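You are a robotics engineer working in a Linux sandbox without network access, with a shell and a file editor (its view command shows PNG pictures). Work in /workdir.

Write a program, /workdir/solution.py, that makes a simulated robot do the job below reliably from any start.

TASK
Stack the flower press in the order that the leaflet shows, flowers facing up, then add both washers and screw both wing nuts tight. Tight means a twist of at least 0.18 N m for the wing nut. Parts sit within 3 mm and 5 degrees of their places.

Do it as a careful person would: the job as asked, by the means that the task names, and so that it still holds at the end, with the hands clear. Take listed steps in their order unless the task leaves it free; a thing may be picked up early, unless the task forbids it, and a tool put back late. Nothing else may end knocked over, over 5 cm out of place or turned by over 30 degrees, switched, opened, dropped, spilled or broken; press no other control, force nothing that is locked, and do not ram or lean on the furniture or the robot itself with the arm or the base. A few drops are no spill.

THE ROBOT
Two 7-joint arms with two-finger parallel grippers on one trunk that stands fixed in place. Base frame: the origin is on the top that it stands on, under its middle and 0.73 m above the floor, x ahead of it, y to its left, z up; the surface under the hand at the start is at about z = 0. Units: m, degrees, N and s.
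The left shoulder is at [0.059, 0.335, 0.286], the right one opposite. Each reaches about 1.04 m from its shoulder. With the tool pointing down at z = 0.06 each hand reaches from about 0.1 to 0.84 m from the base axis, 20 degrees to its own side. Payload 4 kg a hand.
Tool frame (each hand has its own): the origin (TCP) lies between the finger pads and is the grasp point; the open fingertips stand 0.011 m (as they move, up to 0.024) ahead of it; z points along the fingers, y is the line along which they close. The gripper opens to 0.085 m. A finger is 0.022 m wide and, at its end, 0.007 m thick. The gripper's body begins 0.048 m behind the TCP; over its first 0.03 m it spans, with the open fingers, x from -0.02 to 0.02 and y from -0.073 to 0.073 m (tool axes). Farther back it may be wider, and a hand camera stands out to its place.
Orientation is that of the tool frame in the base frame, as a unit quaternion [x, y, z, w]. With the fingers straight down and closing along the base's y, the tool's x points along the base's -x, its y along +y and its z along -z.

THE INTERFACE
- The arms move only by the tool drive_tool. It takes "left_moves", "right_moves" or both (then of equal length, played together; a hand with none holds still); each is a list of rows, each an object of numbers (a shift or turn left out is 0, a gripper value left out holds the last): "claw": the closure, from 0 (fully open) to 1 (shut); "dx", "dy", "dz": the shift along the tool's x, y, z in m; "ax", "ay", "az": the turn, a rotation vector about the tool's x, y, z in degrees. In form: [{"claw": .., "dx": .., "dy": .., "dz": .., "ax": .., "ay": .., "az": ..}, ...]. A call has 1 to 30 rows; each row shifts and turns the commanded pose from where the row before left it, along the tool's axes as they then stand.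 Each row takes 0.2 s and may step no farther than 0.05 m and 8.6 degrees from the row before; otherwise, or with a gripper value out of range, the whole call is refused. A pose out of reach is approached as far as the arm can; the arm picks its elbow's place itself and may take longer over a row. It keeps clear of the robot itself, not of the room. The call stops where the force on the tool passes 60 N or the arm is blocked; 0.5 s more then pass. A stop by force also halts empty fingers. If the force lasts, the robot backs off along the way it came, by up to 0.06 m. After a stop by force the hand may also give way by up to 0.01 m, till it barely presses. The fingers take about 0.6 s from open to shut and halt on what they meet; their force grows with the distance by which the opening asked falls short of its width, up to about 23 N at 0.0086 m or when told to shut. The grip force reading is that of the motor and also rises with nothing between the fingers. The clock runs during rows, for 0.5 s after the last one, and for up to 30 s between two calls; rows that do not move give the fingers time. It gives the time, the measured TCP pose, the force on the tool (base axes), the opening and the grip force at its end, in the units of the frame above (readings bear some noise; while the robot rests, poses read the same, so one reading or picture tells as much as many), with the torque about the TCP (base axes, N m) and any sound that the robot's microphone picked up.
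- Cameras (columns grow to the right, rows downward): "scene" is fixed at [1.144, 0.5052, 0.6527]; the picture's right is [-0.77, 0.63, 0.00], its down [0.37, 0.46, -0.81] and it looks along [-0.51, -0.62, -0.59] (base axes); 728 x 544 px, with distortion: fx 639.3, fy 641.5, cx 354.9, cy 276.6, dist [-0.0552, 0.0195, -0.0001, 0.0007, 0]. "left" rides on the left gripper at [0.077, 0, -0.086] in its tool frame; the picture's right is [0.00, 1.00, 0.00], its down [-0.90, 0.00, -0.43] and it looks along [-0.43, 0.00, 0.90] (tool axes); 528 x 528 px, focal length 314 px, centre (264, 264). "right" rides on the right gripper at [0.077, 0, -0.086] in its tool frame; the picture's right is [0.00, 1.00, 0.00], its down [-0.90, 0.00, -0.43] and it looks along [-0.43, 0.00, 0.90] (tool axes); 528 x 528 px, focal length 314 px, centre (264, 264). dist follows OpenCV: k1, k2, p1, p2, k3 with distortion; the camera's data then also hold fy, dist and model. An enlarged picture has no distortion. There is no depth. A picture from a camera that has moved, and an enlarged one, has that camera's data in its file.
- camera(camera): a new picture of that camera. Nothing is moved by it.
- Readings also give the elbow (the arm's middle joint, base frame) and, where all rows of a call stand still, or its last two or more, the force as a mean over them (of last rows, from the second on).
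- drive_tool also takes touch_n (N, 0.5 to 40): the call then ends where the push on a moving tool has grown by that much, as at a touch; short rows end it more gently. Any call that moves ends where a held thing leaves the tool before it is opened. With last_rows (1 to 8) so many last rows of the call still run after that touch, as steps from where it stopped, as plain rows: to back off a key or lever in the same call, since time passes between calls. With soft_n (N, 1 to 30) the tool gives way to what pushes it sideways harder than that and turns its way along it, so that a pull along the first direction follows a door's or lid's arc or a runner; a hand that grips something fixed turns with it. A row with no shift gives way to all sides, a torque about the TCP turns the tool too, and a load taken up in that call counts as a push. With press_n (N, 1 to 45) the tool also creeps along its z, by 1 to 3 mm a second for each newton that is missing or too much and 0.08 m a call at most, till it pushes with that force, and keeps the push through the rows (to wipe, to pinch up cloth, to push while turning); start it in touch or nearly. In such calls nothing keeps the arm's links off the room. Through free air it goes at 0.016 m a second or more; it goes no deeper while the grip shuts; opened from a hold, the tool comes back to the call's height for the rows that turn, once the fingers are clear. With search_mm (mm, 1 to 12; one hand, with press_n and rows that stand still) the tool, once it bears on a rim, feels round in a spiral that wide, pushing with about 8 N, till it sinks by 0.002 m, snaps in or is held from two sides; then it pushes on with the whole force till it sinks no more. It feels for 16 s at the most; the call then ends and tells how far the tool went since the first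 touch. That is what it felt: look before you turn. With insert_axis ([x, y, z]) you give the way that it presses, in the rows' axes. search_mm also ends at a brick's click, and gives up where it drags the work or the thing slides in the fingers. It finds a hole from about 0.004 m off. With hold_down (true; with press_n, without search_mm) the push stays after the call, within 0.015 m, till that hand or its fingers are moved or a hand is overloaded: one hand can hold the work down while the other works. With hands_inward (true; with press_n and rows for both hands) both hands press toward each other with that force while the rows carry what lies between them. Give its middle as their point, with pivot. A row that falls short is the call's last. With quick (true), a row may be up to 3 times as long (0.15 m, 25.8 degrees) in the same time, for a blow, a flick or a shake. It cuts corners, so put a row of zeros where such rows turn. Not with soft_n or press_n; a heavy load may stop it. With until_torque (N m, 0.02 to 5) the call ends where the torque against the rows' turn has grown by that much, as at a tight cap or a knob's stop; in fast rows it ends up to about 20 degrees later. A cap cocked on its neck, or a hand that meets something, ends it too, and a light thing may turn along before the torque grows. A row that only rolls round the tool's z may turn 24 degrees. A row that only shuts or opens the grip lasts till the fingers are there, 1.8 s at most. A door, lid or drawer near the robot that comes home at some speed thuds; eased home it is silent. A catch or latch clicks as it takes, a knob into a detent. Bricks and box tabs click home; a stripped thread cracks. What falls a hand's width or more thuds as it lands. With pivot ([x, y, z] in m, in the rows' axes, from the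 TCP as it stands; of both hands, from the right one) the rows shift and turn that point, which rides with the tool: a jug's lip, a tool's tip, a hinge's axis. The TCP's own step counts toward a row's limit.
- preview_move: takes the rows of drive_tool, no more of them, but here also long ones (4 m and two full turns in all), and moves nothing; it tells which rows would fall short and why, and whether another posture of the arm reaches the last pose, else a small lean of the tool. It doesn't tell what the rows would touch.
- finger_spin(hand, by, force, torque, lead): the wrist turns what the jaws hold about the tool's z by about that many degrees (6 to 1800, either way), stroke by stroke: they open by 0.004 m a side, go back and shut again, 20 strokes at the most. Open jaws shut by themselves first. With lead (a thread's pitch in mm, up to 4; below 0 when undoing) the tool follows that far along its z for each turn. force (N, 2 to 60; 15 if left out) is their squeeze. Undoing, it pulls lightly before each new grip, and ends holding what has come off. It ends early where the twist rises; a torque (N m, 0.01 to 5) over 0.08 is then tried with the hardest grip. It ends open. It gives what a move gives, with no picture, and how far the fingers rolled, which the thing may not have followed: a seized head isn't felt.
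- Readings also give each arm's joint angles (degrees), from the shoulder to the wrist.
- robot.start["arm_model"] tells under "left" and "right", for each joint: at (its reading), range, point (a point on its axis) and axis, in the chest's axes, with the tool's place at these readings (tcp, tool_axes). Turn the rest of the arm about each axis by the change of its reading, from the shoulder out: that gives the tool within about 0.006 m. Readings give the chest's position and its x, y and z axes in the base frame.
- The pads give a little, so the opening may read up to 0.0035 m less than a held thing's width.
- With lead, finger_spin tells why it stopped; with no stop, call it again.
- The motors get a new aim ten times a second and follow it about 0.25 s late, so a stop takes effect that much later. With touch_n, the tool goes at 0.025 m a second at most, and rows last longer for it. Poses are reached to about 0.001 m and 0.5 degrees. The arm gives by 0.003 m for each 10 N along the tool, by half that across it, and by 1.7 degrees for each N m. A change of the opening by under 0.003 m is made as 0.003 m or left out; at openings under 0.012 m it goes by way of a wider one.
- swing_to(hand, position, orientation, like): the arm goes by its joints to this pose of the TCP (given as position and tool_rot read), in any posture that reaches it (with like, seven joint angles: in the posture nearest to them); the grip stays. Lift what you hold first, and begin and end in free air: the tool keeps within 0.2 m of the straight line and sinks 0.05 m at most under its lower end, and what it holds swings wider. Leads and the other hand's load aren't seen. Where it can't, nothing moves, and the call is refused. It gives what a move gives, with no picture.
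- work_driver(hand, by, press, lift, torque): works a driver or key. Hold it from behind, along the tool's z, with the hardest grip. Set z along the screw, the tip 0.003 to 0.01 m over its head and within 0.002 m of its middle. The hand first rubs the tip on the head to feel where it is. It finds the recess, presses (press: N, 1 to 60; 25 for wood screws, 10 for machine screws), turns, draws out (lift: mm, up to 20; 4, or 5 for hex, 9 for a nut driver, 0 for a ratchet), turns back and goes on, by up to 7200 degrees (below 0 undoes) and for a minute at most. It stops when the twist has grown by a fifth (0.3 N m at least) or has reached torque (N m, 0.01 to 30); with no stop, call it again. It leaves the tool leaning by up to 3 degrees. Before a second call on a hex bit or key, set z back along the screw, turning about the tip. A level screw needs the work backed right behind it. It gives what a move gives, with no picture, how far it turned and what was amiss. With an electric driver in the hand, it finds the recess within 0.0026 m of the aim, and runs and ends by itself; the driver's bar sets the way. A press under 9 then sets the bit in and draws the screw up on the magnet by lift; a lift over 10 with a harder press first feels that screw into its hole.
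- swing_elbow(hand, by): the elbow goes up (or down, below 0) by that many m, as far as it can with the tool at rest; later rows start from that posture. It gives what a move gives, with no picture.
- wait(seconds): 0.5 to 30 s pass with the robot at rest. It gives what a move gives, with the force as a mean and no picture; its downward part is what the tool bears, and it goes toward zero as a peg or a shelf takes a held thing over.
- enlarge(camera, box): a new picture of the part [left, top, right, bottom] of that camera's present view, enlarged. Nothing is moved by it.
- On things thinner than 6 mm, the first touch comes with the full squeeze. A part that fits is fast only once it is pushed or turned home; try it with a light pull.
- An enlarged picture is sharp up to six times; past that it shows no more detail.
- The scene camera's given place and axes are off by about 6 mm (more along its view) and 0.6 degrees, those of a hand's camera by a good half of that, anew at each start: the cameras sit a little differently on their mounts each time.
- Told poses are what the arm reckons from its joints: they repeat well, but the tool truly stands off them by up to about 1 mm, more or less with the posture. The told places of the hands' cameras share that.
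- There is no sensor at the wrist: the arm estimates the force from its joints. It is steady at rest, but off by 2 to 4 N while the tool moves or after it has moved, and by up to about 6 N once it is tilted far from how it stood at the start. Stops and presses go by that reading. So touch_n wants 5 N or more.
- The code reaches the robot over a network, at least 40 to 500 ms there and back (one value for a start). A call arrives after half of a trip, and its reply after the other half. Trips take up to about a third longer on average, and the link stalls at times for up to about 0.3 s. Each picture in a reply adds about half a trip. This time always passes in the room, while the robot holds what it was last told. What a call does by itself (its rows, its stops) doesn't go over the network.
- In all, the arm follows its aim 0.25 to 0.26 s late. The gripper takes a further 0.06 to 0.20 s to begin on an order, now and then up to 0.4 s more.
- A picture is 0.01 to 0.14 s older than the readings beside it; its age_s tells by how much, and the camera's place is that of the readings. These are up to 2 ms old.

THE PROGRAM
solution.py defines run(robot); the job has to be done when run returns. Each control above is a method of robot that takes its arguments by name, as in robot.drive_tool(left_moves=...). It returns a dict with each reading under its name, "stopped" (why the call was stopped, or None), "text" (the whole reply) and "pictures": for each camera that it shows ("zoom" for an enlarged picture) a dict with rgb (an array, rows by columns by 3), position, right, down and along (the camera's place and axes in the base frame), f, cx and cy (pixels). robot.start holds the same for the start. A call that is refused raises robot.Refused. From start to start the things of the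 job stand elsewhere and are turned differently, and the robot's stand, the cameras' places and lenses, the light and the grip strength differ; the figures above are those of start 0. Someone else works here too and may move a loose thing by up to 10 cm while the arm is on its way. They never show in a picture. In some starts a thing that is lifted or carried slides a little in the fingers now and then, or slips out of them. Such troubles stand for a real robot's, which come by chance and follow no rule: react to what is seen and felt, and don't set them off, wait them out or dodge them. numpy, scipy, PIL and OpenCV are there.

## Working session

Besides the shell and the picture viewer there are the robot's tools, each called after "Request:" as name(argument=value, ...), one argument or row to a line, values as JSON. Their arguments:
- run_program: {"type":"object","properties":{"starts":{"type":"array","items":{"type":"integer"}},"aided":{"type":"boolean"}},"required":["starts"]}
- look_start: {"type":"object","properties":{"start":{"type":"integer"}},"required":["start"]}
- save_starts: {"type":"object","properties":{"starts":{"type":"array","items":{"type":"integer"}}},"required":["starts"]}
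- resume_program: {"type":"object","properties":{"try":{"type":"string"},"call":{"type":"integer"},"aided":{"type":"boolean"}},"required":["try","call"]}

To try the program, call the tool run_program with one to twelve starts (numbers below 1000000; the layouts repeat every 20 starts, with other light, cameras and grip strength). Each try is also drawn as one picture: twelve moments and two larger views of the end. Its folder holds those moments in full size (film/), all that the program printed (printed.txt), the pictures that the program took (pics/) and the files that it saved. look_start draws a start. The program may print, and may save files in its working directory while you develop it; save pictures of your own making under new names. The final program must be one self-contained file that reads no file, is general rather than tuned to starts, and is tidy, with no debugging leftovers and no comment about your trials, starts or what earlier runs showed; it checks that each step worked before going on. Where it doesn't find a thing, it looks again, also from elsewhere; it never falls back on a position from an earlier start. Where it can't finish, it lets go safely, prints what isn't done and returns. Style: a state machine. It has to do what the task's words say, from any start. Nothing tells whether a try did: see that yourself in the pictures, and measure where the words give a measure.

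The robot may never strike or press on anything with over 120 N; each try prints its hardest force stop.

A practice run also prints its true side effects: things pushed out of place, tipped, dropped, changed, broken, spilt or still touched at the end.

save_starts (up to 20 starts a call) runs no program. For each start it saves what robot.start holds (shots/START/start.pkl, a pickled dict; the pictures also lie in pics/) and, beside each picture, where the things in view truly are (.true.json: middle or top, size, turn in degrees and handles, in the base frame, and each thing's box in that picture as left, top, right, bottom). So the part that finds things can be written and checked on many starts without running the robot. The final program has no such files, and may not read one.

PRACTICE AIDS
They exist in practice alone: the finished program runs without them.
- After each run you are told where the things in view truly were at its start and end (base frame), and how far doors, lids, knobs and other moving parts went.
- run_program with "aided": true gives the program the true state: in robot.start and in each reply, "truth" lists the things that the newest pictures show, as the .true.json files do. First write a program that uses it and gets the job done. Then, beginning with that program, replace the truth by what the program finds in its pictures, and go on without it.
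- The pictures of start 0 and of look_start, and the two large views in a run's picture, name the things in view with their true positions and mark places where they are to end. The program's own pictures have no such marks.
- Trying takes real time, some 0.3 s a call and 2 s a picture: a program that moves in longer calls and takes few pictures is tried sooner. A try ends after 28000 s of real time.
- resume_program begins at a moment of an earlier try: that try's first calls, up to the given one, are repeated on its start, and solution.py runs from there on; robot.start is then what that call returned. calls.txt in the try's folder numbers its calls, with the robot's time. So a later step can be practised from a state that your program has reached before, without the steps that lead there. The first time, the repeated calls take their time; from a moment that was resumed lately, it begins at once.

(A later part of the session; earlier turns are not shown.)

View /workdir/v/a.png

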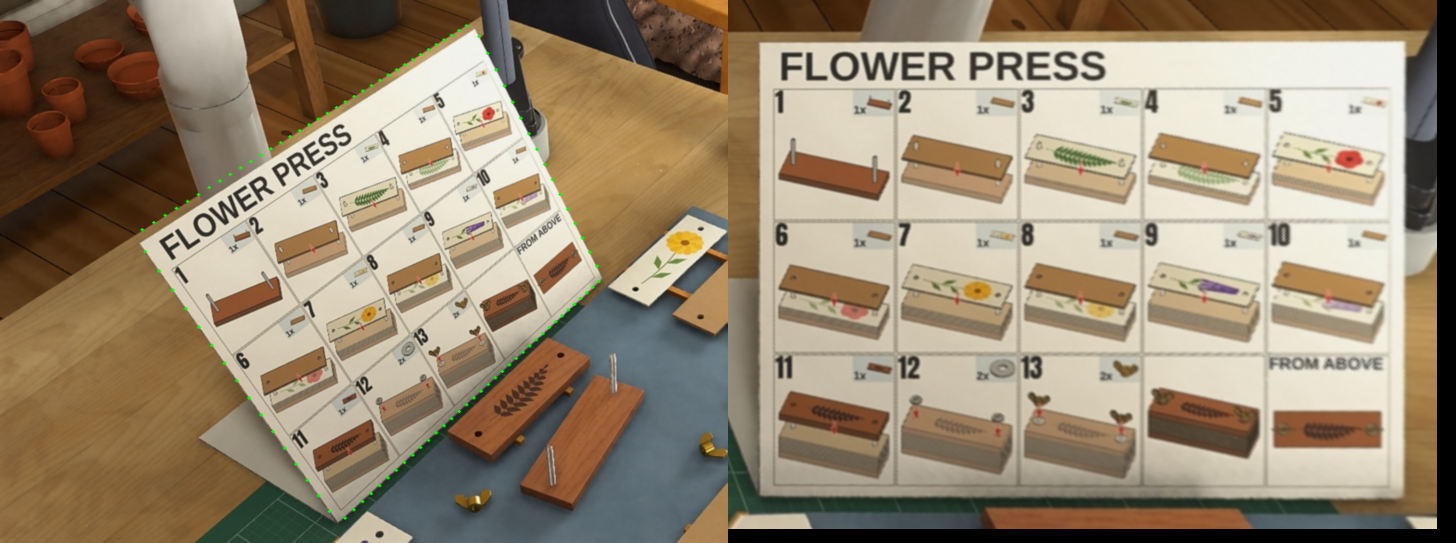

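```bash
cd /workdir && ls . dev && wc -l dev/*.py && cat dev/p1_geometry.py dev/p2_vision.py
```

```text
.:
__pycache__
build.sh
dev
dev_ctx3
emb.sh
mont.py
pics
runs
shots
solution.py
start0
summ.py
t.py
v

dev:
_emb.py
base.py
dbg.py
e1.py
e2.py
e3.py
e4.py
e5.py
e6.py
e7.py
e8.py
geo.py
lib.py
p1_geometry.py
p2_vision.py
p3_parts.py
p4_arm.py
p5_job.py
     2 dev/_emb.py
    39 dev/base.py
    58 dev/dbg.py
    25 dev/e1.py
    33 dev/e2.py
    35 dev/e3.py
    15 dev/e4.py
    49 dev/e5.py
    37 dev/e6.py
    20 dev/e7.py
    16 dev/e8.py
    20 dev/geo.py
    42 dev/lib.py
   125 dev/p1_geometry.py
   248 dev/p2_vision.py
   377 dev/p3_parts.py
   327 dev/p4_arm.py
   477 dev/p5_job.py
  1945 total
"""Assemble a flower press with a two-armed robot.

The leaflet gives the order of the sheets. Each sheet, the lid and the washers are
threaded onto the two bolts of the base; each wing nut is stood up, set on its bolt
and turned until it is tight. The file holds, in this order: geometry, vision, the
arms, and the state machine that does the job.
"""
import itertools
from collections import Counter
from dataclasses import dataclass

import cv2
import numpy as np
from scipy.optimize import least_squares
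from scipy.spatial.transform import Rotation

# Sizes of the kit (m).
PLATE_SIZE = (0.160, 0.055)
HOLE_X = 0.066
HOLE_RADIUS = 0.0038
FLOWERS = ("fern", "poppy", "marigold", "lavender")
KIT = (*FLOWERS, *5 * ["spacer"], "lid")
THICKNESS = {"base": 0.014, "lid": 0.012, "spacer": 0.004, **dict.fromkeys(FLOWERS, 0.0025)}
BOARD_SIZE = (0.76, 0.33)
BOARD_Z = 0.008
RAIL_Z = 0.015
BOLT_TOP_Z = 0.074
BOLT_RADIUS = 0.003
BOLT_FLAT_RADIUS = 0.002
BOLT_CHAMFER = 0.0012
WASHER_RADIUS = 0.009
WASHER_BORE = 0.0033
WASHER_THICKNESS = 0.0016
HUB_RADIUS = 0.0067
HUB_HEIGHT = 0.009
WING_OUTLINE = 0.001 * np.array([(6.7, 1.5), (9.2, 2.2), (16.5, 10.5), (16.9, 12.0), (16.2, 16.0),
                                 (14.9, 17.9), (13.0, 18.6), (9.7, 18.0), (8.6, 16.8), (5.2, 9.0)])
LEAFLET_SIZE = (0.420, 0.3035)
LEAFLET_SLOPE = np.radians(60.0)
LEAFLET_CELL = (0.0803, 0.088)
LEAFLET_TOP_ROW = 0.0765

UP = np.array([0.0, 0.0, 1.0])


class Setback(Exception):
    """A step did not work out; the state machine decides how to go on."""


# ---------------------------------------------------------------- geometry

def unit(v):
    return v / np.maximum(np.linalg.norm(v, axis=-1, keepdims=True), 1e-12)


def wrap(angle, period=360.0):
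    return (angle + period / 2) % period - period / 2


def heading(angle):
    """Level unit vector at an angle (degrees) from the base's x."""
    a = np.radians(angle)
    return np.stack([np.cos(a), np.sin(a), np.zeros_like(a)], axis=-1)


def bearing(v):
    return float(np.degrees(np.arctan2(v[1], v[0])))


def at_height(point, z):
    return np.array([point[0], point[1], z])


def gap(a, b):
    """Level distance between two points."""
    return float(np.hypot(a[0] - b[0], a[1] - b[1]))


def rigid(rotation, origin):
    frame = np.eye(4)
    frame[:3, :3], frame[:3, 3] = rotation, origin
    return frame


def level_frame(origin, yaw):
    return rigid(Rotation.from_euler("z", yaw, degrees=True).as_matrix(), origin)


def translated(frame, shift):
    return rigid(frame[:3, :3], frame[:3, 3] + shift)


def nudge(step):
    """Frame for a small shift (m) and rotation vector (radians)."""
    return rigid(cv2.Rodrigues(np.array(step[3:6], float))[0], step[:3])


def apply(frame, points):
    return np.asarray(points) @ frame[:3, :3].T + frame[:3, 3]


def invert(frame):
    return rigid(frame[:3, :3].T, -frame[:3, :3].T @ frame[:3, 3])


def tilt_of(frame):
    return float(np.degrees(np.arccos(np.clip(frame[2, 2], -1, 1))))


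def box_corners(xs, ys, zs):
    return np.array(list(itertools.product(xs, ys, zs)))


def ring(radius, count, z=0.0):
    """Points on a circle about the z axis, and their outward normals."""
    normals = heading(np.arange(count) * 360.0 / count)
    return normals * radius + z * UP, normals


def fingertip_reach(opening):
    """How far the fingertips stand ahead of the TCP; they swing forward as they close."""
    return float(np.interp(opening, [0.0, 0.017, 0.034, 0.055, 0.07, 0.085],
                           [0.0240, 0.0238, 0.0227, 0.0196, 0.0160, 0.0110]))


# ---------------------------------------------------------------- vision

class View:
    """A picture with the camera that took it. `mount` corrects the camera's told place."""

    def __init__(self, picture, mount=None):
        axes = np.column_stack([picture["right"], picture["down"], picture["along"]])
        self.told = rigid(Rotation.from_matrix(axes).as_matrix(), picture["position"])
        self.mount = np.eye(4) if mount is None else mount
        self.focal = np.array([picture["f"], picture.get("fy", picture["f"])], float)
        self.centre = np.array([picture["cx"], picture["cy"]], float)
        self.dist = picture.get("dist")
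        self.rgb = cv2.GaussianBlur(np.asarray(picture["rgb"], np.float32), (0, 0), 0.7)
        self.size = np.array(self.rgb.shape[1::-1])
        self.clear = np.ones(self.rgb.shape[:2], np.float32)
        self.tool = None

    @property
    def frame(self):
        return self.told @ self.mount

    def project(self, points):
        local = apply(invert(self.frame), points)
        flat = local[..., :2] / np.maximum(local[..., 2:], 1e-3)
        if self.dist is not None:
            r2 = np.minimum((flat ** 2).sum(-1, keepdims=True), 1.0)
            flat = flat * (1 + self.dist[0] * r2 + self.dist[1] * r2 ** 2)
        return flat * self.focal + self.centre

    def pixels_per_metre(self, point):
        return self.focal[0] / max(apply(invert(self.frame), point)[2], 0.02)

    def at_level(self, point, z):
        """The place at another height that lies on the same line of sight as a point."""
        eye = self.frame[:3, 3]
        return eye + (point - eye) * (eye[2] - z) / (eye[2] - point[2])

    def hide(self, corners):
        """Leave out of all searches what lies behind the convex body with these corners."""
        outline = np.clip(self.project(corners), -2e4, 2e4).astype(np.int32)
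        cv2.fillConvexPoly(self.clear, cv2.convexHull(outline), 0.0)

    def sample(self, pixels):
        """Colours at a 2-D array of pixel places, and whether each place is in clear view."""
        places = np.clip(pixels - 0.5, -1e4, 1e4).astype(np.float32)
        colours = cv2.remap(self.rgb, places, None, cv2.INTER_LINEAR, borderMode=cv2.BORDER_REPLICATE)
        return colours, cv2.remap(self.clear, places, None, cv2.INTER_LINEAR) > 0.99

    def sees(self, points):
        return self.sample(self.project(np.atleast_2d(points))[None])[1][0]


class Patch:
    """A picture redrawn to scale on a rectangle in the xy plane of a frame."""

    def __init__(self, view, frame, size, pitch):
        self.frame, self.pitch = frame, pitch
        counts = [int(round(s / pitch / 2)) for s in size]
        self.x, self.y = np.meshgrid(*[np.arange(-n, n + 1) * pitch for n in counts])
        self.points = apply(frame, np.stack([self.x, self.y, 0 * self.x], -1))
        self.rgb, self.seen = view.sample(view.project(self.points))

    def colour(self, where=True):
        chosen = self.seen & where
        return np.median(self.rgb[chosen], axis=0) if chosen.any() else np.zeros(3)


def log_colour(rgb):
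    return np.log(rgb + 12.0)


def shifted(image, dx, dy):
    """The image as seen from a place dx, dy pixels farther on."""
    return cv2.warpAffine(image, np.float32([[1, 0, -dx], [0, 1, -dy]]), image.shape[1::-1])


def best_peaks(score, floor, spacing, most):
    """Rows and columns of the highest separate peaks of a score map."""
    score = score.copy()
    for _ in range(most):
        row, column = np.unravel_index(np.argmax(score), score.shape)
        if score[row, column] < floor:
            return
        yield row, column
        cv2.circle(score, (int(column), int(row)), int(spacing), -1e9, -1)


def find_rectangle(patch, feature, size, contrast):
    """The rectangle of this size inside which the feature stands out most: (score, centre, yaw)."""
    rows, columns = patch.seen.shape
    side = int(np.hypot(rows, columns)) + 2
    length, width = size[0] / patch.pitch, size[1] / patch.pitch
    layers = np.dstack([feature(patch.rgb), patch.seen]).astype(np.float32)
    best = np.full((rows, columns), -1.0, np.float32)
    best_angle = np.zeros((rows, columns))
    for angle in np.arange(0.0, 180.0, 2.0):
        turn = cv2.getRotationMatrix2D(((columns - 1) / 2, (rows - 1) / 2), angle, 1.0)
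        turn[:, 2] += (side - columns) / 2, (side - rows) / 2
        turned = cv2.warpAffine(layers, turn, (side, side))
        sides = []
        for dx, dy, span, offset in ((0, 1, (int(length), 1), width / 2), (1, 0, (1, int(width)), length / 2)):
            ahead, behind = shifted(turned, 2 * dx, 2 * dy), shifted(turned, -2 * dx, -2 * dy)
            rise = (ahead[..., 0] - behind[..., 0]) * (ahead[..., 1] * behind[..., 1] > 0.99)
            rise = cv2.blur(np.clip(rise / contrast, -1, 1), span)
            sides += [shifted(rise, -offset * dx, -offset * dy), -shifted(rise, offset * dx, offset * dy)]
        score = 0.3 * (sides[0] + sides[1]) + 0.2 * (sides[2] + sides[3])
        score = cv2.warpAffine(score, turn, (columns, rows), flags=cv2.INTER_LINEAR | cv2.WARP_INVERSE_MAP)
        best_angle[score > best] = angle
        best = np.maximum(best, score)
    peak = np.unravel_index(best.argmax(), best.shape)
    return float(best[peak]), patch.points[peak], bearing(patch.frame[:3, 0]) + best_angle[peak]


def edge_directions(patch):
    """Cosine and sine of twice each edge's direction, highest on the crest of clear edges."""
    light = log_colour(patch.rgb)
    gx, gy = (cv2.Sobel(light, cv2.CV_32F, *order, scale=0.125) for order in ((1, 0), (0, 1)))
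    xx, xy, yy = (gx * gx).sum(-1), (gx * gy).sum(-1), (gy * gy).sum(-1)
    seen = cv2.erode(patch.seen.astype(np.float32), np.ones((3, 3)))
    weight = seen / (0.6 * (xx + yy) + cv2.GaussianBlur(xx + yy, (0, 0), 3.5) + 0.008 ** 2)
    return (xx - yy) * weight, 2 * xy * weight


def cast_flat(points, eye):
    """Where points appear in the xy plane when seen from the eye."""
    return (eye + (points - eye) * (eye[2] / (eye[2] - points[..., 2:])))[..., :2]


def outline_scores(view, outline, frame, size, pitch, yaws=(0.0,)):
    """Slide an outline over a region of the frame's xy plane; scores are about 1 where edges bear it out.

    Gives the region's patch and, for each place in it, the best score and the yaw that gave it.
    """
    eye = apply(invert(frame), view.frame[:3, 3])
    half = int(np.linalg.norm(cast_flat(outline[0], eye), axis=1).max() / pitch) + 2
    patch = Patch(view, frame, np.add(size, 2 * half * pitch), pitch)
    fields = edge_directions(patch)
    best, best_yaw = np.zeros((2, *patch.seen.shape), np.float32)
    for yaw in yaws:
        flat, ahead = (cast_flat(apply(level_frame(0 * UP, yaw), points), eye) / pitch
                       for points in (outline[0], outline[0] + 1e-4 * outline[2]))
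        tx, ty = unit(ahead - flat).T
        score = 0.0
        for field, weights in zip(fields, (ty * ty - tx * tx, -2 * tx * ty)):
            kernel = np.zeros((2 * half + 1, 2 * half + 1), np.float32)
            for corner in itertools.product((0, 1), repeat=2):
                cells = np.floor(flat).astype(int) + corner
                np.add.at(kernel, tuple((cells + half).T[::-1]), weights * np.prod(1 - np.abs(flat - cells), axis=1))
            score = score + cv2.filter2D(field, -1, kernel / len(flat))
        best_yaw[score > best] = yaw + bearing(frame[:3, 0])
        best = np.maximum(best, score)
    return patch, best * (np.abs(patch.x) <= size[0] / 2) * (np.abs(patch.y) <= size[1] / 2), best_yaw


def seek(view, outline, guess, radius, pitch):
    """The place, level with a guess and near it, where an outline fits best, and its score."""
    patch, score, _ = outline_scores(view, outline, level_frame(guess, 0.0), (2 * radius, 2 * radius), pitch)
    peak = np.unravel_index(score.argmax(), score.shape)
    near = np.hypot(patch.x - patch.x[peak], patch.y - patch.y[peak]) < 4 * pitch
    crest = np.maximum(score - 0.7 * score[peak], 1e-9) * near
    return (patch.points * crest[..., None]).sum((0, 1)) / crest.sum(), float(score[peak])


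def match_edges(view, points, normals, reach, feature=None):
    """Look along each outline normal for the edge.

    With a feature, the edge is its steepest outward fall; without, the innermost strong
    change of colour. Gives the edge pixels, the normals in the picture and which were found.
    """
    pixels = view.project(points)
    tangents = unit(view.project(points + 1e-4 * normals[1]) - pixels)
    across = tangents[:, ::-1] * [1, -1]
    outward = view.project(points + 1e-4 * normals[0]) - pixels
    across *= np.where((across * outward).sum(-1, keepdims=True) < 0, -1, 1)
    scale = view.pixels_per_metre(points.mean(0))
    span = int(max(reach * scale, 2.0) * 2) + 2
    steps = np.arange(-span, span + 1) / 2
    line = pixels[:, None] + steps[None, :, None] * across[:, None]
    looks = [view.sample(line + side * tangents[:, None]) for side in (-1.5, 0.0, 1.5)]
    colours = np.mean([look[0] for look in looks], axis=0)
    if feature is None:
        strength = np.linalg.norm(colours[:, 2:] - colours[:, :-2], axis=-1) / (colours.mean((1, 2))[:, None] + 20)
    else:
        values = feature(colours)
        strength = values[:, :-2] - values[:, 2:]
    inner = strength[:, 1:-1]
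    crest = (inner >= strength[:, :-2]) & (inner > strength[:, 2:]) & (inner > 0.035)
    crest &= inner >= (0.45 if feature is None else 0.999) * (inner * crest).max(1, keepdims=True)
    index = crest.argmax(1) + 1
    before, here, after = (strength[np.arange(len(points)), index + k] for k in (-1, 0, 1))
    offset = steps[index + 1] + 0.25 * (after - before) / np.maximum(2 * here - before - after, 1e-6)
    seen = looks[1][1].all(1)
    return pixels + offset[:, None] * across, across, crest.any(1) & seen, seen


def fit_outline(views, outline, frame, spread, reaches, feature=None):
    """Move a frame until the outline that rides on it lies on the edges in the pictures.

    `outline` is (points, outward normals, tangents) in the frame; `spread` says how far the
    frame may be off along and about its own axes. Gives the frame and its support: the share
    of the outline in sight that edges bear out, or 0 if too little of it is in sight.
    """
    points, directions = outline[0], np.array(outline[1:])
    spread, step = np.asarray(spread, float), np.zeros(6)

    def misses(scaled, matches):
        placed = apply(frame @ nudge(scaled * spread), points)
        return [((view.project(placed) - edge) * across).sum(-1)
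                for view, (edge, across, _, _) in zip(views, matches)]

    for reach in reaches:
        now = frame @ nudge(step * spread)
        matches = [match_edges(view, apply(now, points), directions @ now[:3, :3].T, reach, feature)
                   for view in views]
        slack = [max(0.5, reach * view.pixels_per_metre(now[:3, 3]) / 5) for view in views]

        def residuals(scaled):
            parts = [(miss / s)[match[2]] for miss, s, match in zip(misses(scaled, matches), slack, matches)]
            errors = np.concatenate(parts)
            return np.concatenate([np.sign(errors) * np.sqrt(np.log1p(errors ** 2)), scaled])

        step = least_squares(residuals, step, max_nfev=15).x
    borne = [match[2] & (np.abs(miss) < 2.5 * s) for miss, s, match in zip(misses(step, matches), slack, matches)]
    seen = np.any([match[3] for match in matches], axis=0)
    frame = frame @ nudge(step * spread)
    show(views, points, frame, np.where(seen, np.any(borne, axis=0), np.nan))
    return frame, float(np.any(borne, axis=0)[seen].mean()) if seen.mean() > 0.35 else 0.0


def rectangle_outline(size, hole_places=()):
    """Edge of a rectangle about the origin, and the rims of the holes in it."""
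    x, y = size[0] / 2, size[1] / 2
    pairs = [((t * x, s * y, 0), (0, s, 0)) for s in (1, -1) for t in np.linspace(-0.96, 0.96, 36)]
    pairs += [((s * x, t * y, 0), (s, 0, 0)) for s in (1, -1) for t in np.linspace(-0.9, 0.9, 16)]
    pairs += [(p + (place, 0, 0), -n) for place in hole_places for p, n in zip(*ring(HOLE_RADIUS, 20))]
    points, normals = np.array(pairs, float).transpose(1, 0, 2)
    return points, normals, np.cross(UP, normals)


def ring_outline(radius, bore=None):
    """Outline of a flat disc, or of a ring if it has a bore."""
    points, normals = ring(radius, 60)
    if bore:
        rim, outward = ring(bore, 30)
        points, normals = np.vstack([points, rim]), np.vstack([normals, -outward])
    return points, normals, np.cross(UP, normals)
```

```bash
cd /workdir && cat dev/p3_parts.py
```

```text
# ---------------------------------------------------------------- the board and the leaflet

def blueness(rgb):
    return log_colour(rgb) @ np.float32([0.0, -1.0, 1.0])


def whiteness(rgb):
    return log_colour(rgb).min(-1)


def find_board(view):
    """Frame of the blue board, x along it and y toward the robot."""
    patch = Patch(view, level_frame((0.5, 0.0, BOARD_Z), 0.0), (1.1, 1.4), 0.005)
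    score, middle, yaw = find_rectangle(patch, blueness, BOARD_SIZE, 0.12)
    if score < 0.4:
        raise Setback("the board is not in sight")
    return level_frame(middle, yaw if heading(yaw + 90) @ middle < 0 else yaw + 180)


def board_colour_in(view, board):
    """The board's colour in a picture; the colours of the parts are judged against it."""
    patch = Patch(view, board, np.subtract(BOARD_SIZE, 0.04), 0.004)
    if patch.seen.sum() < 50:
        raise Setback("the board is not in sight")
    tone = log_colour(patch.rgb) @ np.float32([0.87, -0.13, -0.73])
    return patch.colour(tone < np.percentile(tone[patch.seen], 35))


class Ground:
    """Where the board is bare, as far as some pictures show it."""

    PITCH = 0.002

    def __init__(self, views, board):
        self.board = board
        taken = False
        for view in views:
            patch = Patch(view, board, BOARD_SIZE, self.PITCH)
            red, _, blue = np.moveaxis(log_colour(patch.rgb) - log_colour(board_colour_in(view, board)), -1, 0)
            inside = (np.abs(patch.x) < BOARD_SIZE[0] / 2 - 0.01) & (np.abs(patch.y) < BOARD_SIZE[1] / 2 - 0.01)
            taken = taken | (patch.seen & inside & (red - blue > 0.3))
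        self.distance = cv2.distanceTransform(np.uint8(~taken), cv2.DIST_L2, 5) * self.PITCH

    def clearance(self, points):
        """Level distance from each point to the nearest thing on the board."""
        cells = apply(invert(self.board), points)[..., 1::-1] / self.PITCH + np.array(self.distance.shape) // 2
        cells = np.clip(cells.round().astype(int), 0, np.array(self.distance.shape) - 1)
        return self.distance[cells[..., 0], cells[..., 1]]


def leaflet_sheet(leaflet):
    """Frame in the middle of the printed sheet, from the frame at the middle of its foot."""
    return leaflet @ nudge([0, 0, 0, LEAFLET_SLOPE, 0, 0]) @ level_frame((0, LEAFLET_SIZE[1] / 2, 0), 0.0)


def fit_leaflet(view, leaflet, spread, reaches):
    sheet = leaflet_sheet(np.eye(4))
    points, normals, tangents = rectangle_outline(LEAFLET_SIZE)
    outline = apply(sheet, points), normals @ sheet[:3, :3].T, tangents @ sheet[:3, :3].T
    return fit_outline([view], outline, leaflet, spread, reaches, whiteness)


def find_leaflet(view, board):
    """Frame of the leaflet, which stands along the edge of the board that is nearer to the robot."""
    fits = []
    for distance in (0.01, 0.05):
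        foot = board @ level_frame((0, BOARD_SIZE[1] / 2 + distance, -BOARD_Z), 0.0)
        patch = Patch(view, leaflet_sheet(foot), (0.9, 0.45), 0.004)
        _, centre, _ = find_rectangle(patch, whiteness, LEAFLET_SIZE, 0.25)
        guess = translated(foot, view.at_level(centre, patch.frame[2, 3]) - patch.frame[:3, 3])
        fits.append(fit_leaflet(view, guess, (0.04, 0.04, 0.01, 0.01, 0.01, 0.08), (0.03, 0.02, 0.01, 0.005)))
    frame, support = max(fits, key=lambda fit: fit[1])
    if support < 0.6:
        raise Setback("the leaflet is not in sight")
    return frame


def flower_in(patch, paper, least):
    """The flower that a patch shows on paper of this colour, and its pixels; None if they are too few."""
    red, green, blue = np.moveaxis(log_colour(patch.rgb) - log_colour(paper), -1, 0)
    tints = {"fern": (green - red > 0.07) & (green - blue > 0.12),
             "poppy": (red - green > 0.45) & (np.abs(green - blue) < 0.5 * (red - green)),
             "marigold": (green - blue > 0.45) & (red > green) & (red - green < 0.45 * (green - blue)),
             "lavender": (blue - green > 0.18) & (red > green)}
    shares = {kind: (tint & patch.seen).mean() * (0.3 if kind == "fern" else 1.0) for kind, tint in tints.items()}
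    kind = max(shares, key=shares.get)
    return (kind, tints[kind] & patch.seen) if shares[kind] >= least else (None, None)


def read_order(view, leaflet):
    """The parts that the leaflet's steps lay on the base, from the first to the last."""
    leaflet, _ = fit_leaflet(view, leaflet, (0.01, 0.01, 0.01, 0.01, 0.01, 0.03), (0.008, 0.004, 0.002))
    order, redness = [], []
    for step in range(1, len(KIT) + 1):
        row, column = divmod(step, 5)
        middle = ((column - 2) * LEAFLET_CELL[0], LEAFLET_TOP_ROW - row * LEAFLET_CELL[1], 0.0)
        cell = leaflet_sheet(leaflet) @ level_frame(middle, 0.0)
        patch, score, _ = outline_scores(view, rectangle_outline(LEAFLET_CELL), cell, (0.024, 0.024), 0.0013)
        cell[:3, 3] = patch.points[np.unravel_index(score.argmax(), score.shape)]
        paper = Patch(view, cell @ level_frame((-0.008, 0.027, 0.0), 0.0), (0.02, 0.012), 0.001).colour()
        part = Patch(view, cell @ level_frame((0.0, -0.0005, 0.0), -12.0), (0.052, 0.011), 0.0005)
        red, green, blue = log_colour(part.colour(np.abs(part.x) > 0.02)) - log_colour(paper)
        on_paper = red - blue < 0.35
        order.append(flower_in(part, paper, 0.03)[0] if on_paper else "spacer")
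        redness.append(0.0 if on_paper else red - green)
    order[int(np.argmax(redness))] = "lid"
    if Counter(order) != Counter(KIT):
        raise Setback("the leaflet cannot be read from here")
    return order


# ---------------------------------------------------------------- the plates

PLATE_EDGE = rectangle_outline(PLATE_SIZE)
PLATE_EDGE_AND_HOLES = rectangle_outline(PLATE_SIZE, (HOLE_X, -HOLE_X))
MATERIAL = {"base": "wood", "lid": "wood", "spacer": "card", **dict.fromkeys(FLOWERS, "paper")}


@dataclass(eq=False)
class Plate:
    """A plate-shaped part. Its frame lies in the top face, x toward the head of its print."""
    kind: str
    frame: np.ndarray
    score: float = 1.0
    covered: bool = False

    @property
    def centre(self):
        return self.frame[:3, 3]

    @property
    def yaw(self):
        return bearing(self.frame[:3, 0])

    def overlap(self, other, margin=0.0):
        """What share of a plate's area two plates have in common as seen from above, and its middle."""
        x, y = np.add(PLATE_SIZE, margin) / 2
        corners = [apply(p.frame, [(x, y, 0), (-x, y, 0), (-x, -y, 0), (x, -y, 0)])[:, :2] for p in (self, other)]
        area, common = cv2.intersectConvexConvex(*[np.float32(c * 1000) for c in corners])
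        if area <= 0:
            return 0.0, None
        return area / 1e6 / np.prod(PLATE_SIZE), at_height(common.reshape(-1, 2).mean(0) / 1000, self.centre[2])


def material_of(colour, board_colour):
    red, green, blue = log_colour(colour) - log_colour(board_colour)
    if red < 0.1 or red - blue < 0.1:
        return None
    return "wood" if red - green > 0.425 else "card" if green - blue > 0.27 else "paper"


def name_plate(view, frame, board_colour):
    """Tell from its colours which part lies in a frame (None if none), and by how much to turn the frame to its head."""
    whole, middle = (Patch(view, frame, (length, 0.048), 0.001) for length in (0.152, 0.112))
    margin = whole.seen & ((np.abs(whole.y) > 0.019) | (np.abs(whole.x) > 0.056))
    ground = whole.colour(margin)
    material = material_of(ground, board_colour)
    if material is None or middle.seen.mean() < 0.7:
        return None, 0.0
    if (np.linalg.norm(log_colour(whole.rgb[margin]) - log_colour(ground), axis=-1) < 0.25).mean() < 0.55:
        return None, 0.0
    if material == "paper":
        kind, printed = flower_in(middle, ground, 0.02)
    else:
        red = log_colour(middle.rgb)[..., 0]
        printed = middle.seen & (np.abs(middle.y) < 0.016) & (red < np.minimum(red[3:7].mean(0), red[-7:-3].mean(0)) - 0.17)
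        kind = "spacer" if material == "card" else "lid" if printed.mean() > 0.08 else "base"
    if kind in (None, "spacer", "base"):
        return kind, 0.0
    along = middle.x[printed]
    lead = ((along - along.mean()) ** 3).mean() if kind in ("fern", "lid") else np.median(along)
    return kind, 0.0 if lead > 0 else 180.0


def find_plates(view, frame, size, board_colour):
    """The plates that lie about in a frame's xy plane within a region of it, the clearest first."""
    patch, score, yaws = outline_scores(view, PLATE_EDGE, frame, size, 0.002, np.arange(0.0, 180.0, 2.0))
    plates = []
    for peak in best_peaks(score, 0.55, 0.02 / patch.pitch, 40):
        kind, turn = name_plate(view, level_frame(patch.points[peak], yaws[peak]), board_colour)
        if kind is None:
            continue
        plate = Plate(kind, level_frame(patch.points[peak], yaws[peak] + turn), float(score[peak]))
        if all(plate.overlap(other)[0] < (0.3 if MATERIAL[other.kind] == MATERIAL[kind] else 0.75) for other in plates):
            plates.append(plate)
    return plates


def find_loose_plates(view, frame, size, board_colour):
    """The plates that lie on the rails, each with its top at its own height, and whether another lies on it."""
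    plates = find_plates(view, level_frame(at_height(frame[:3, 3], RAIL_Z + 0.006), bearing(frame[:3, 0])), size, board_colour)
    plates = [plate for plate in plates if plate.kind != "base"]
    for plate in plates:
        plate.frame[:3, 3] = view.at_level(plate.centre, RAIL_Z + THICKNESS[plate.kind])
    for pair in itertools.combinations(plates, 2):
        common, middle = pair[0].overlap(pair[1], 0.002)
        if common > 0:
            there = material_of(Patch(view, level_frame(middle, 0.0), (0.012, 0.012), 0.001).colour(), board_colour)
            min(pair, key=lambda p: (common > 0.1 and MATERIAL[p.kind] == there, p.kind == "lid", p.score)).covered = True
    return plates


def fit_plate(view, frame, spread, close_ups=()):
    frame, support = fit_outline([view], PLATE_EDGE, frame, spread, (0.007, 0.004, 0.002))
    return fit_outline([view, *close_ups], PLATE_EDGE_AND_HOLES, frame, spread, (0.002, 0.001))


# ---------------------------------------------------------------- bolts and washers

def bolt_outline(toward_eye):
    """A bolt's flat top, the far side of its chamfer and the upper end of its shank."""
    level = unit(at_height(toward_eye, 0.0))
    rim, outward = ring(BOLT_RADIUS, 90, -BOLT_CHAMFER)
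    far = outward @ level < 0
    sideways = np.repeat([np.cross(UP, level), np.cross(level, UP)], 16, axis=0)
    flanks = BOLT_RADIUS * sideways - np.outer(BOLT_CHAMFER + np.tile(np.linspace(0, 0.005, 16), 2), UP)
    parts = [ring_outline(BOLT_FLAT_RADIUS), (rim[far], outward[far], np.cross(UP, outward[far])),
             (flanks, sideways, [UP] * len(flanks))]
    return tuple(np.vstack(part) for part in zip(*parts))


def find_bolt(view, guess, radius):
    """The middle of a bolt's top near a guess, or None."""
    guess = at_height(guess, BOLT_TOP_Z)
    place, score = seek(view, bolt_outline(view.frame[:3, 3] - guess), guess, radius, 0.00012)
    return place if score > 0.48 else None


def bolt_top(press, end):
    return at_height(apply(press, (end * HOLE_X, 0, 0)), BOLT_TOP_Z)


def press_between(tops):
    """Frame of the press, on the board, from its two bolt tops."""
    return level_frame(at_height((tops[0] + tops[1]) / 2, BOARD_Z), bearing(tops[0] - tops[1]))


def fit_mount(sightings, press):
    """Where a hand's camera really sits, from sightings (view, end, pixel) of the bolt tops.

    Gives the correction to its told place, the frame of the press and the worst miss left.
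    """
    spread = np.array(3 * [0.0035] + 3 * [np.radians(0.35)])

    def press_at(numbers):
        return press @ level_frame((numbers[6] / 1000, numbers[7] / 1000, 0.0), numbers[8])

    def misses(numbers):
        errors = []
        for view, end, pixel in sightings:
            view.mount, top = nudge(numbers[:6] * spread), bolt_top(press_at(numbers), end)
            errors += list((view.project(top) - pixel) / view.pixels_per_metre(top))
        return np.array(errors)

    numbers = least_squares(lambda n: np.concatenate([misses(n) / 0.0003, n[:6]]), np.zeros(9)).x
    return nudge(numbers[:6] * spread), press_at(numbers), np.abs(misses(numbers)).max()


WASHER_OUTLINE = ring_outline(WASHER_RADIUS, WASHER_BORE)


def find_washers(view, frame, size, pitch=0.0007):
    """What looks like a washer in a region of a frame's xy plane: (score, place), the most likely first."""
    patch, score, _ = outline_scores(view, WASHER_OUTLINE, frame, size, pitch)
    return [(float(score[peak]), patch.points[peak]) for peak in best_peaks(score, 0.5, 0.015 / pitch, 4)]


def fit_washer(view, frame, spread):
    return fit_outline([view], WASHER_OUTLINE, frame, (*spread, 1e-4), (0.003, 0.0015, 0.0007))


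# ---------------------------------------------------------------- wing nuts

def brassiness(rgb):
    red, green, blue = np.moveaxis(log_colour(rgb), -1, 0)
    return np.minimum(2 * green - red - blue, red - blue)


def nut_bodies():
    """Corners of the hub and the two wings. The nut's z is its axis, from the hub's foot up; x runs along the wings."""
    hub = np.vstack([ring(HUB_RADIUS, 32, z)[0] for z in (0.0, HUB_HEIGHT)])
    return [hub] + [np.array([(side * x, y, z) for x, z in WING_OUTLINE for y in (-0.0014, 0.0014)]) for side in (1, -1)]


def nut_outline(frame, eye):
    """A wing nut's silhouette in its own frame, as seen from the eye."""
    eye = apply(invert(frame), eye)
    across = np.linalg.svd(eye[None])[2][1:].T

    def flat(points):
        return ((points - eye) @ across / ((points - eye) @ -unit(eye))[..., None] * 1000).astype(np.float32)

    bodies = nut_bodies()
    hulls = [body[cv2.convexHull(flat(body), returnPoints=False)[:, 0]] for body in bodies]
    samples = []
    for hull in hulls:
        others = [flat(other) for other in hulls if other is not hull]
        for a, b in zip(hull, np.roll(hull, -1, axis=0)):
            normal = unit(np.cross(b - a, a - eye))
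            normal *= np.sign(normal @ (a - hull.mean(0)))
            count = int(np.ceil(np.linalg.norm(np.cross(b - a, unit(eye))) / 0.0012))
            for point in a + np.outer((np.arange(count) + 0.5) / count, b - a):
                if all(cv2.pointPolygonTest(other, flat(point + 0.0003 * normal).tolist(), False) < 0 for other in others):
                    samples.append((point, normal, unit(b - a)))
    return tuple(np.array(samples).transpose(1, 0, 2))


def fit_nut(view, frame, spread):
    support = 0.0
    for reach in (0.003, 0.0015, 0.0008):
        frame, support = fit_outline([view], nut_outline(frame, view.frame[:3, 3]), frame, spread, [reach], brassiness)
    return frame, support


def nut_middle(nut):
    return apply(nut, HUB_HEIGHT * UP)


def nut_corners(nut):
    return apply(nut, np.vstack(nut_bodies()))


# A loose nut stands on its hub, lies on its side, or leans on its hub and wings.
NUT_STANDING = np.eye(4)
NUT_LYING = rigid([[0, 0, 1], [1, 0, 0], [0, 1, 0]], (-HUB_HEIGHT, 0, HUB_RADIUS))
NUT_ON_WINGS = translated(nudge([0, 0, 0, 0, np.radians(29), 0]) @ NUT_LYING, 0.0013 * UP)
NUT_RESTS = (NUT_STANDING, NUT_LYING, NUT_ON_WINGS)


def brass_in(patch):
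    return (np.clip((brassiness(patch.rgb) - 0.25) / 0.25, 0, 1) * patch.seen).astype(np.float32)


def match_nut(view, place, rest, pitch):
    """The best (overlap, frame) of a nut that rests in a given way near a place, by the brass in the picture."""
    half = int(0.04 / pitch)
    patch = Patch(view, level_frame(place, 0.0), (0.12, 0.12), pitch)
    brass, eye, matches = brass_in(patch), view.frame[:3, 3] - place, []
    for yaw in range(0, 180 if rest is NUT_STANDING else 360, 8):
        nut = level_frame(0 * UP, yaw) @ rest
        shape = np.zeros((2 * half + 1, 2 * half + 1), np.float32)
        for body in nut_bodies():
            corners = (cast_flat(apply(nut, body), eye) / pitch + half) * 16
            cv2.fillConvexPoly(shape, cv2.convexHull(corners.astype(np.int32)), 1.0, shift=4)
        around = cv2.dilate(shape, np.ones((17, 17)))
        common, covered = (cv2.filter2D(brass, -1, kernel) for kernel in (shape, around))
        overlap = common / (shape.sum() + covered - common) * (np.hypot(patch.x, patch.y) < 0.02)
        best = np.unravel_index(overlap.argmax(), overlap.shape)
        matches.append((float(overlap[best]), translated(nut, patch.points[best])))
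    return max(matches, key=lambda match: match[0])


def find_nuts(view, frame, size, pitch=0.0008):
    """What looks like a wing nut on a region of a frame's xy plane: (score, frame), the most likely first."""
    patch = Patch(view, frame, size, pitch)
    blobs = best_peaks(cv2.GaussianBlur(brass_in(patch), (0, 0), 0.008 / pitch), 0.2, 0.025 / pitch, 6)
    found = [max((match_nut(view, patch.points[peak], rest, pitch) for rest in NUT_RESTS), key=lambda match: match[0])
             for peak in blobs]
    return sorted([match for match in found if match[0] > 0.4], key=lambda match: -match[0])


def measure_nut(view, place):
    """The frame of the loose nut that rests near a place, from a close picture, and its support."""
    fits = []
    for rest in NUT_RESTS:
        overlap, nut = match_nut(view, place, rest, 0.0006)
        if rest is NUT_STANDING:
            guesses, spread = [nut], (0.003, 0.003, 0.001, 0.02, 0.02, 0.15)
        else:
            guesses = [nut @ level_frame(0 * UP, roll) for roll in (0, 18, -18)]
            spread = (0.003, 0.001, 0.003, 0.05, 0.15, 0.1)
        for guess in guesses:
            frame, support = fit_nut(view, guess, spread)
            fits.append((support + 0.5 * overlap, frame, support))
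    return max(fits, key=lambda fit: fit[0])[1:]
```

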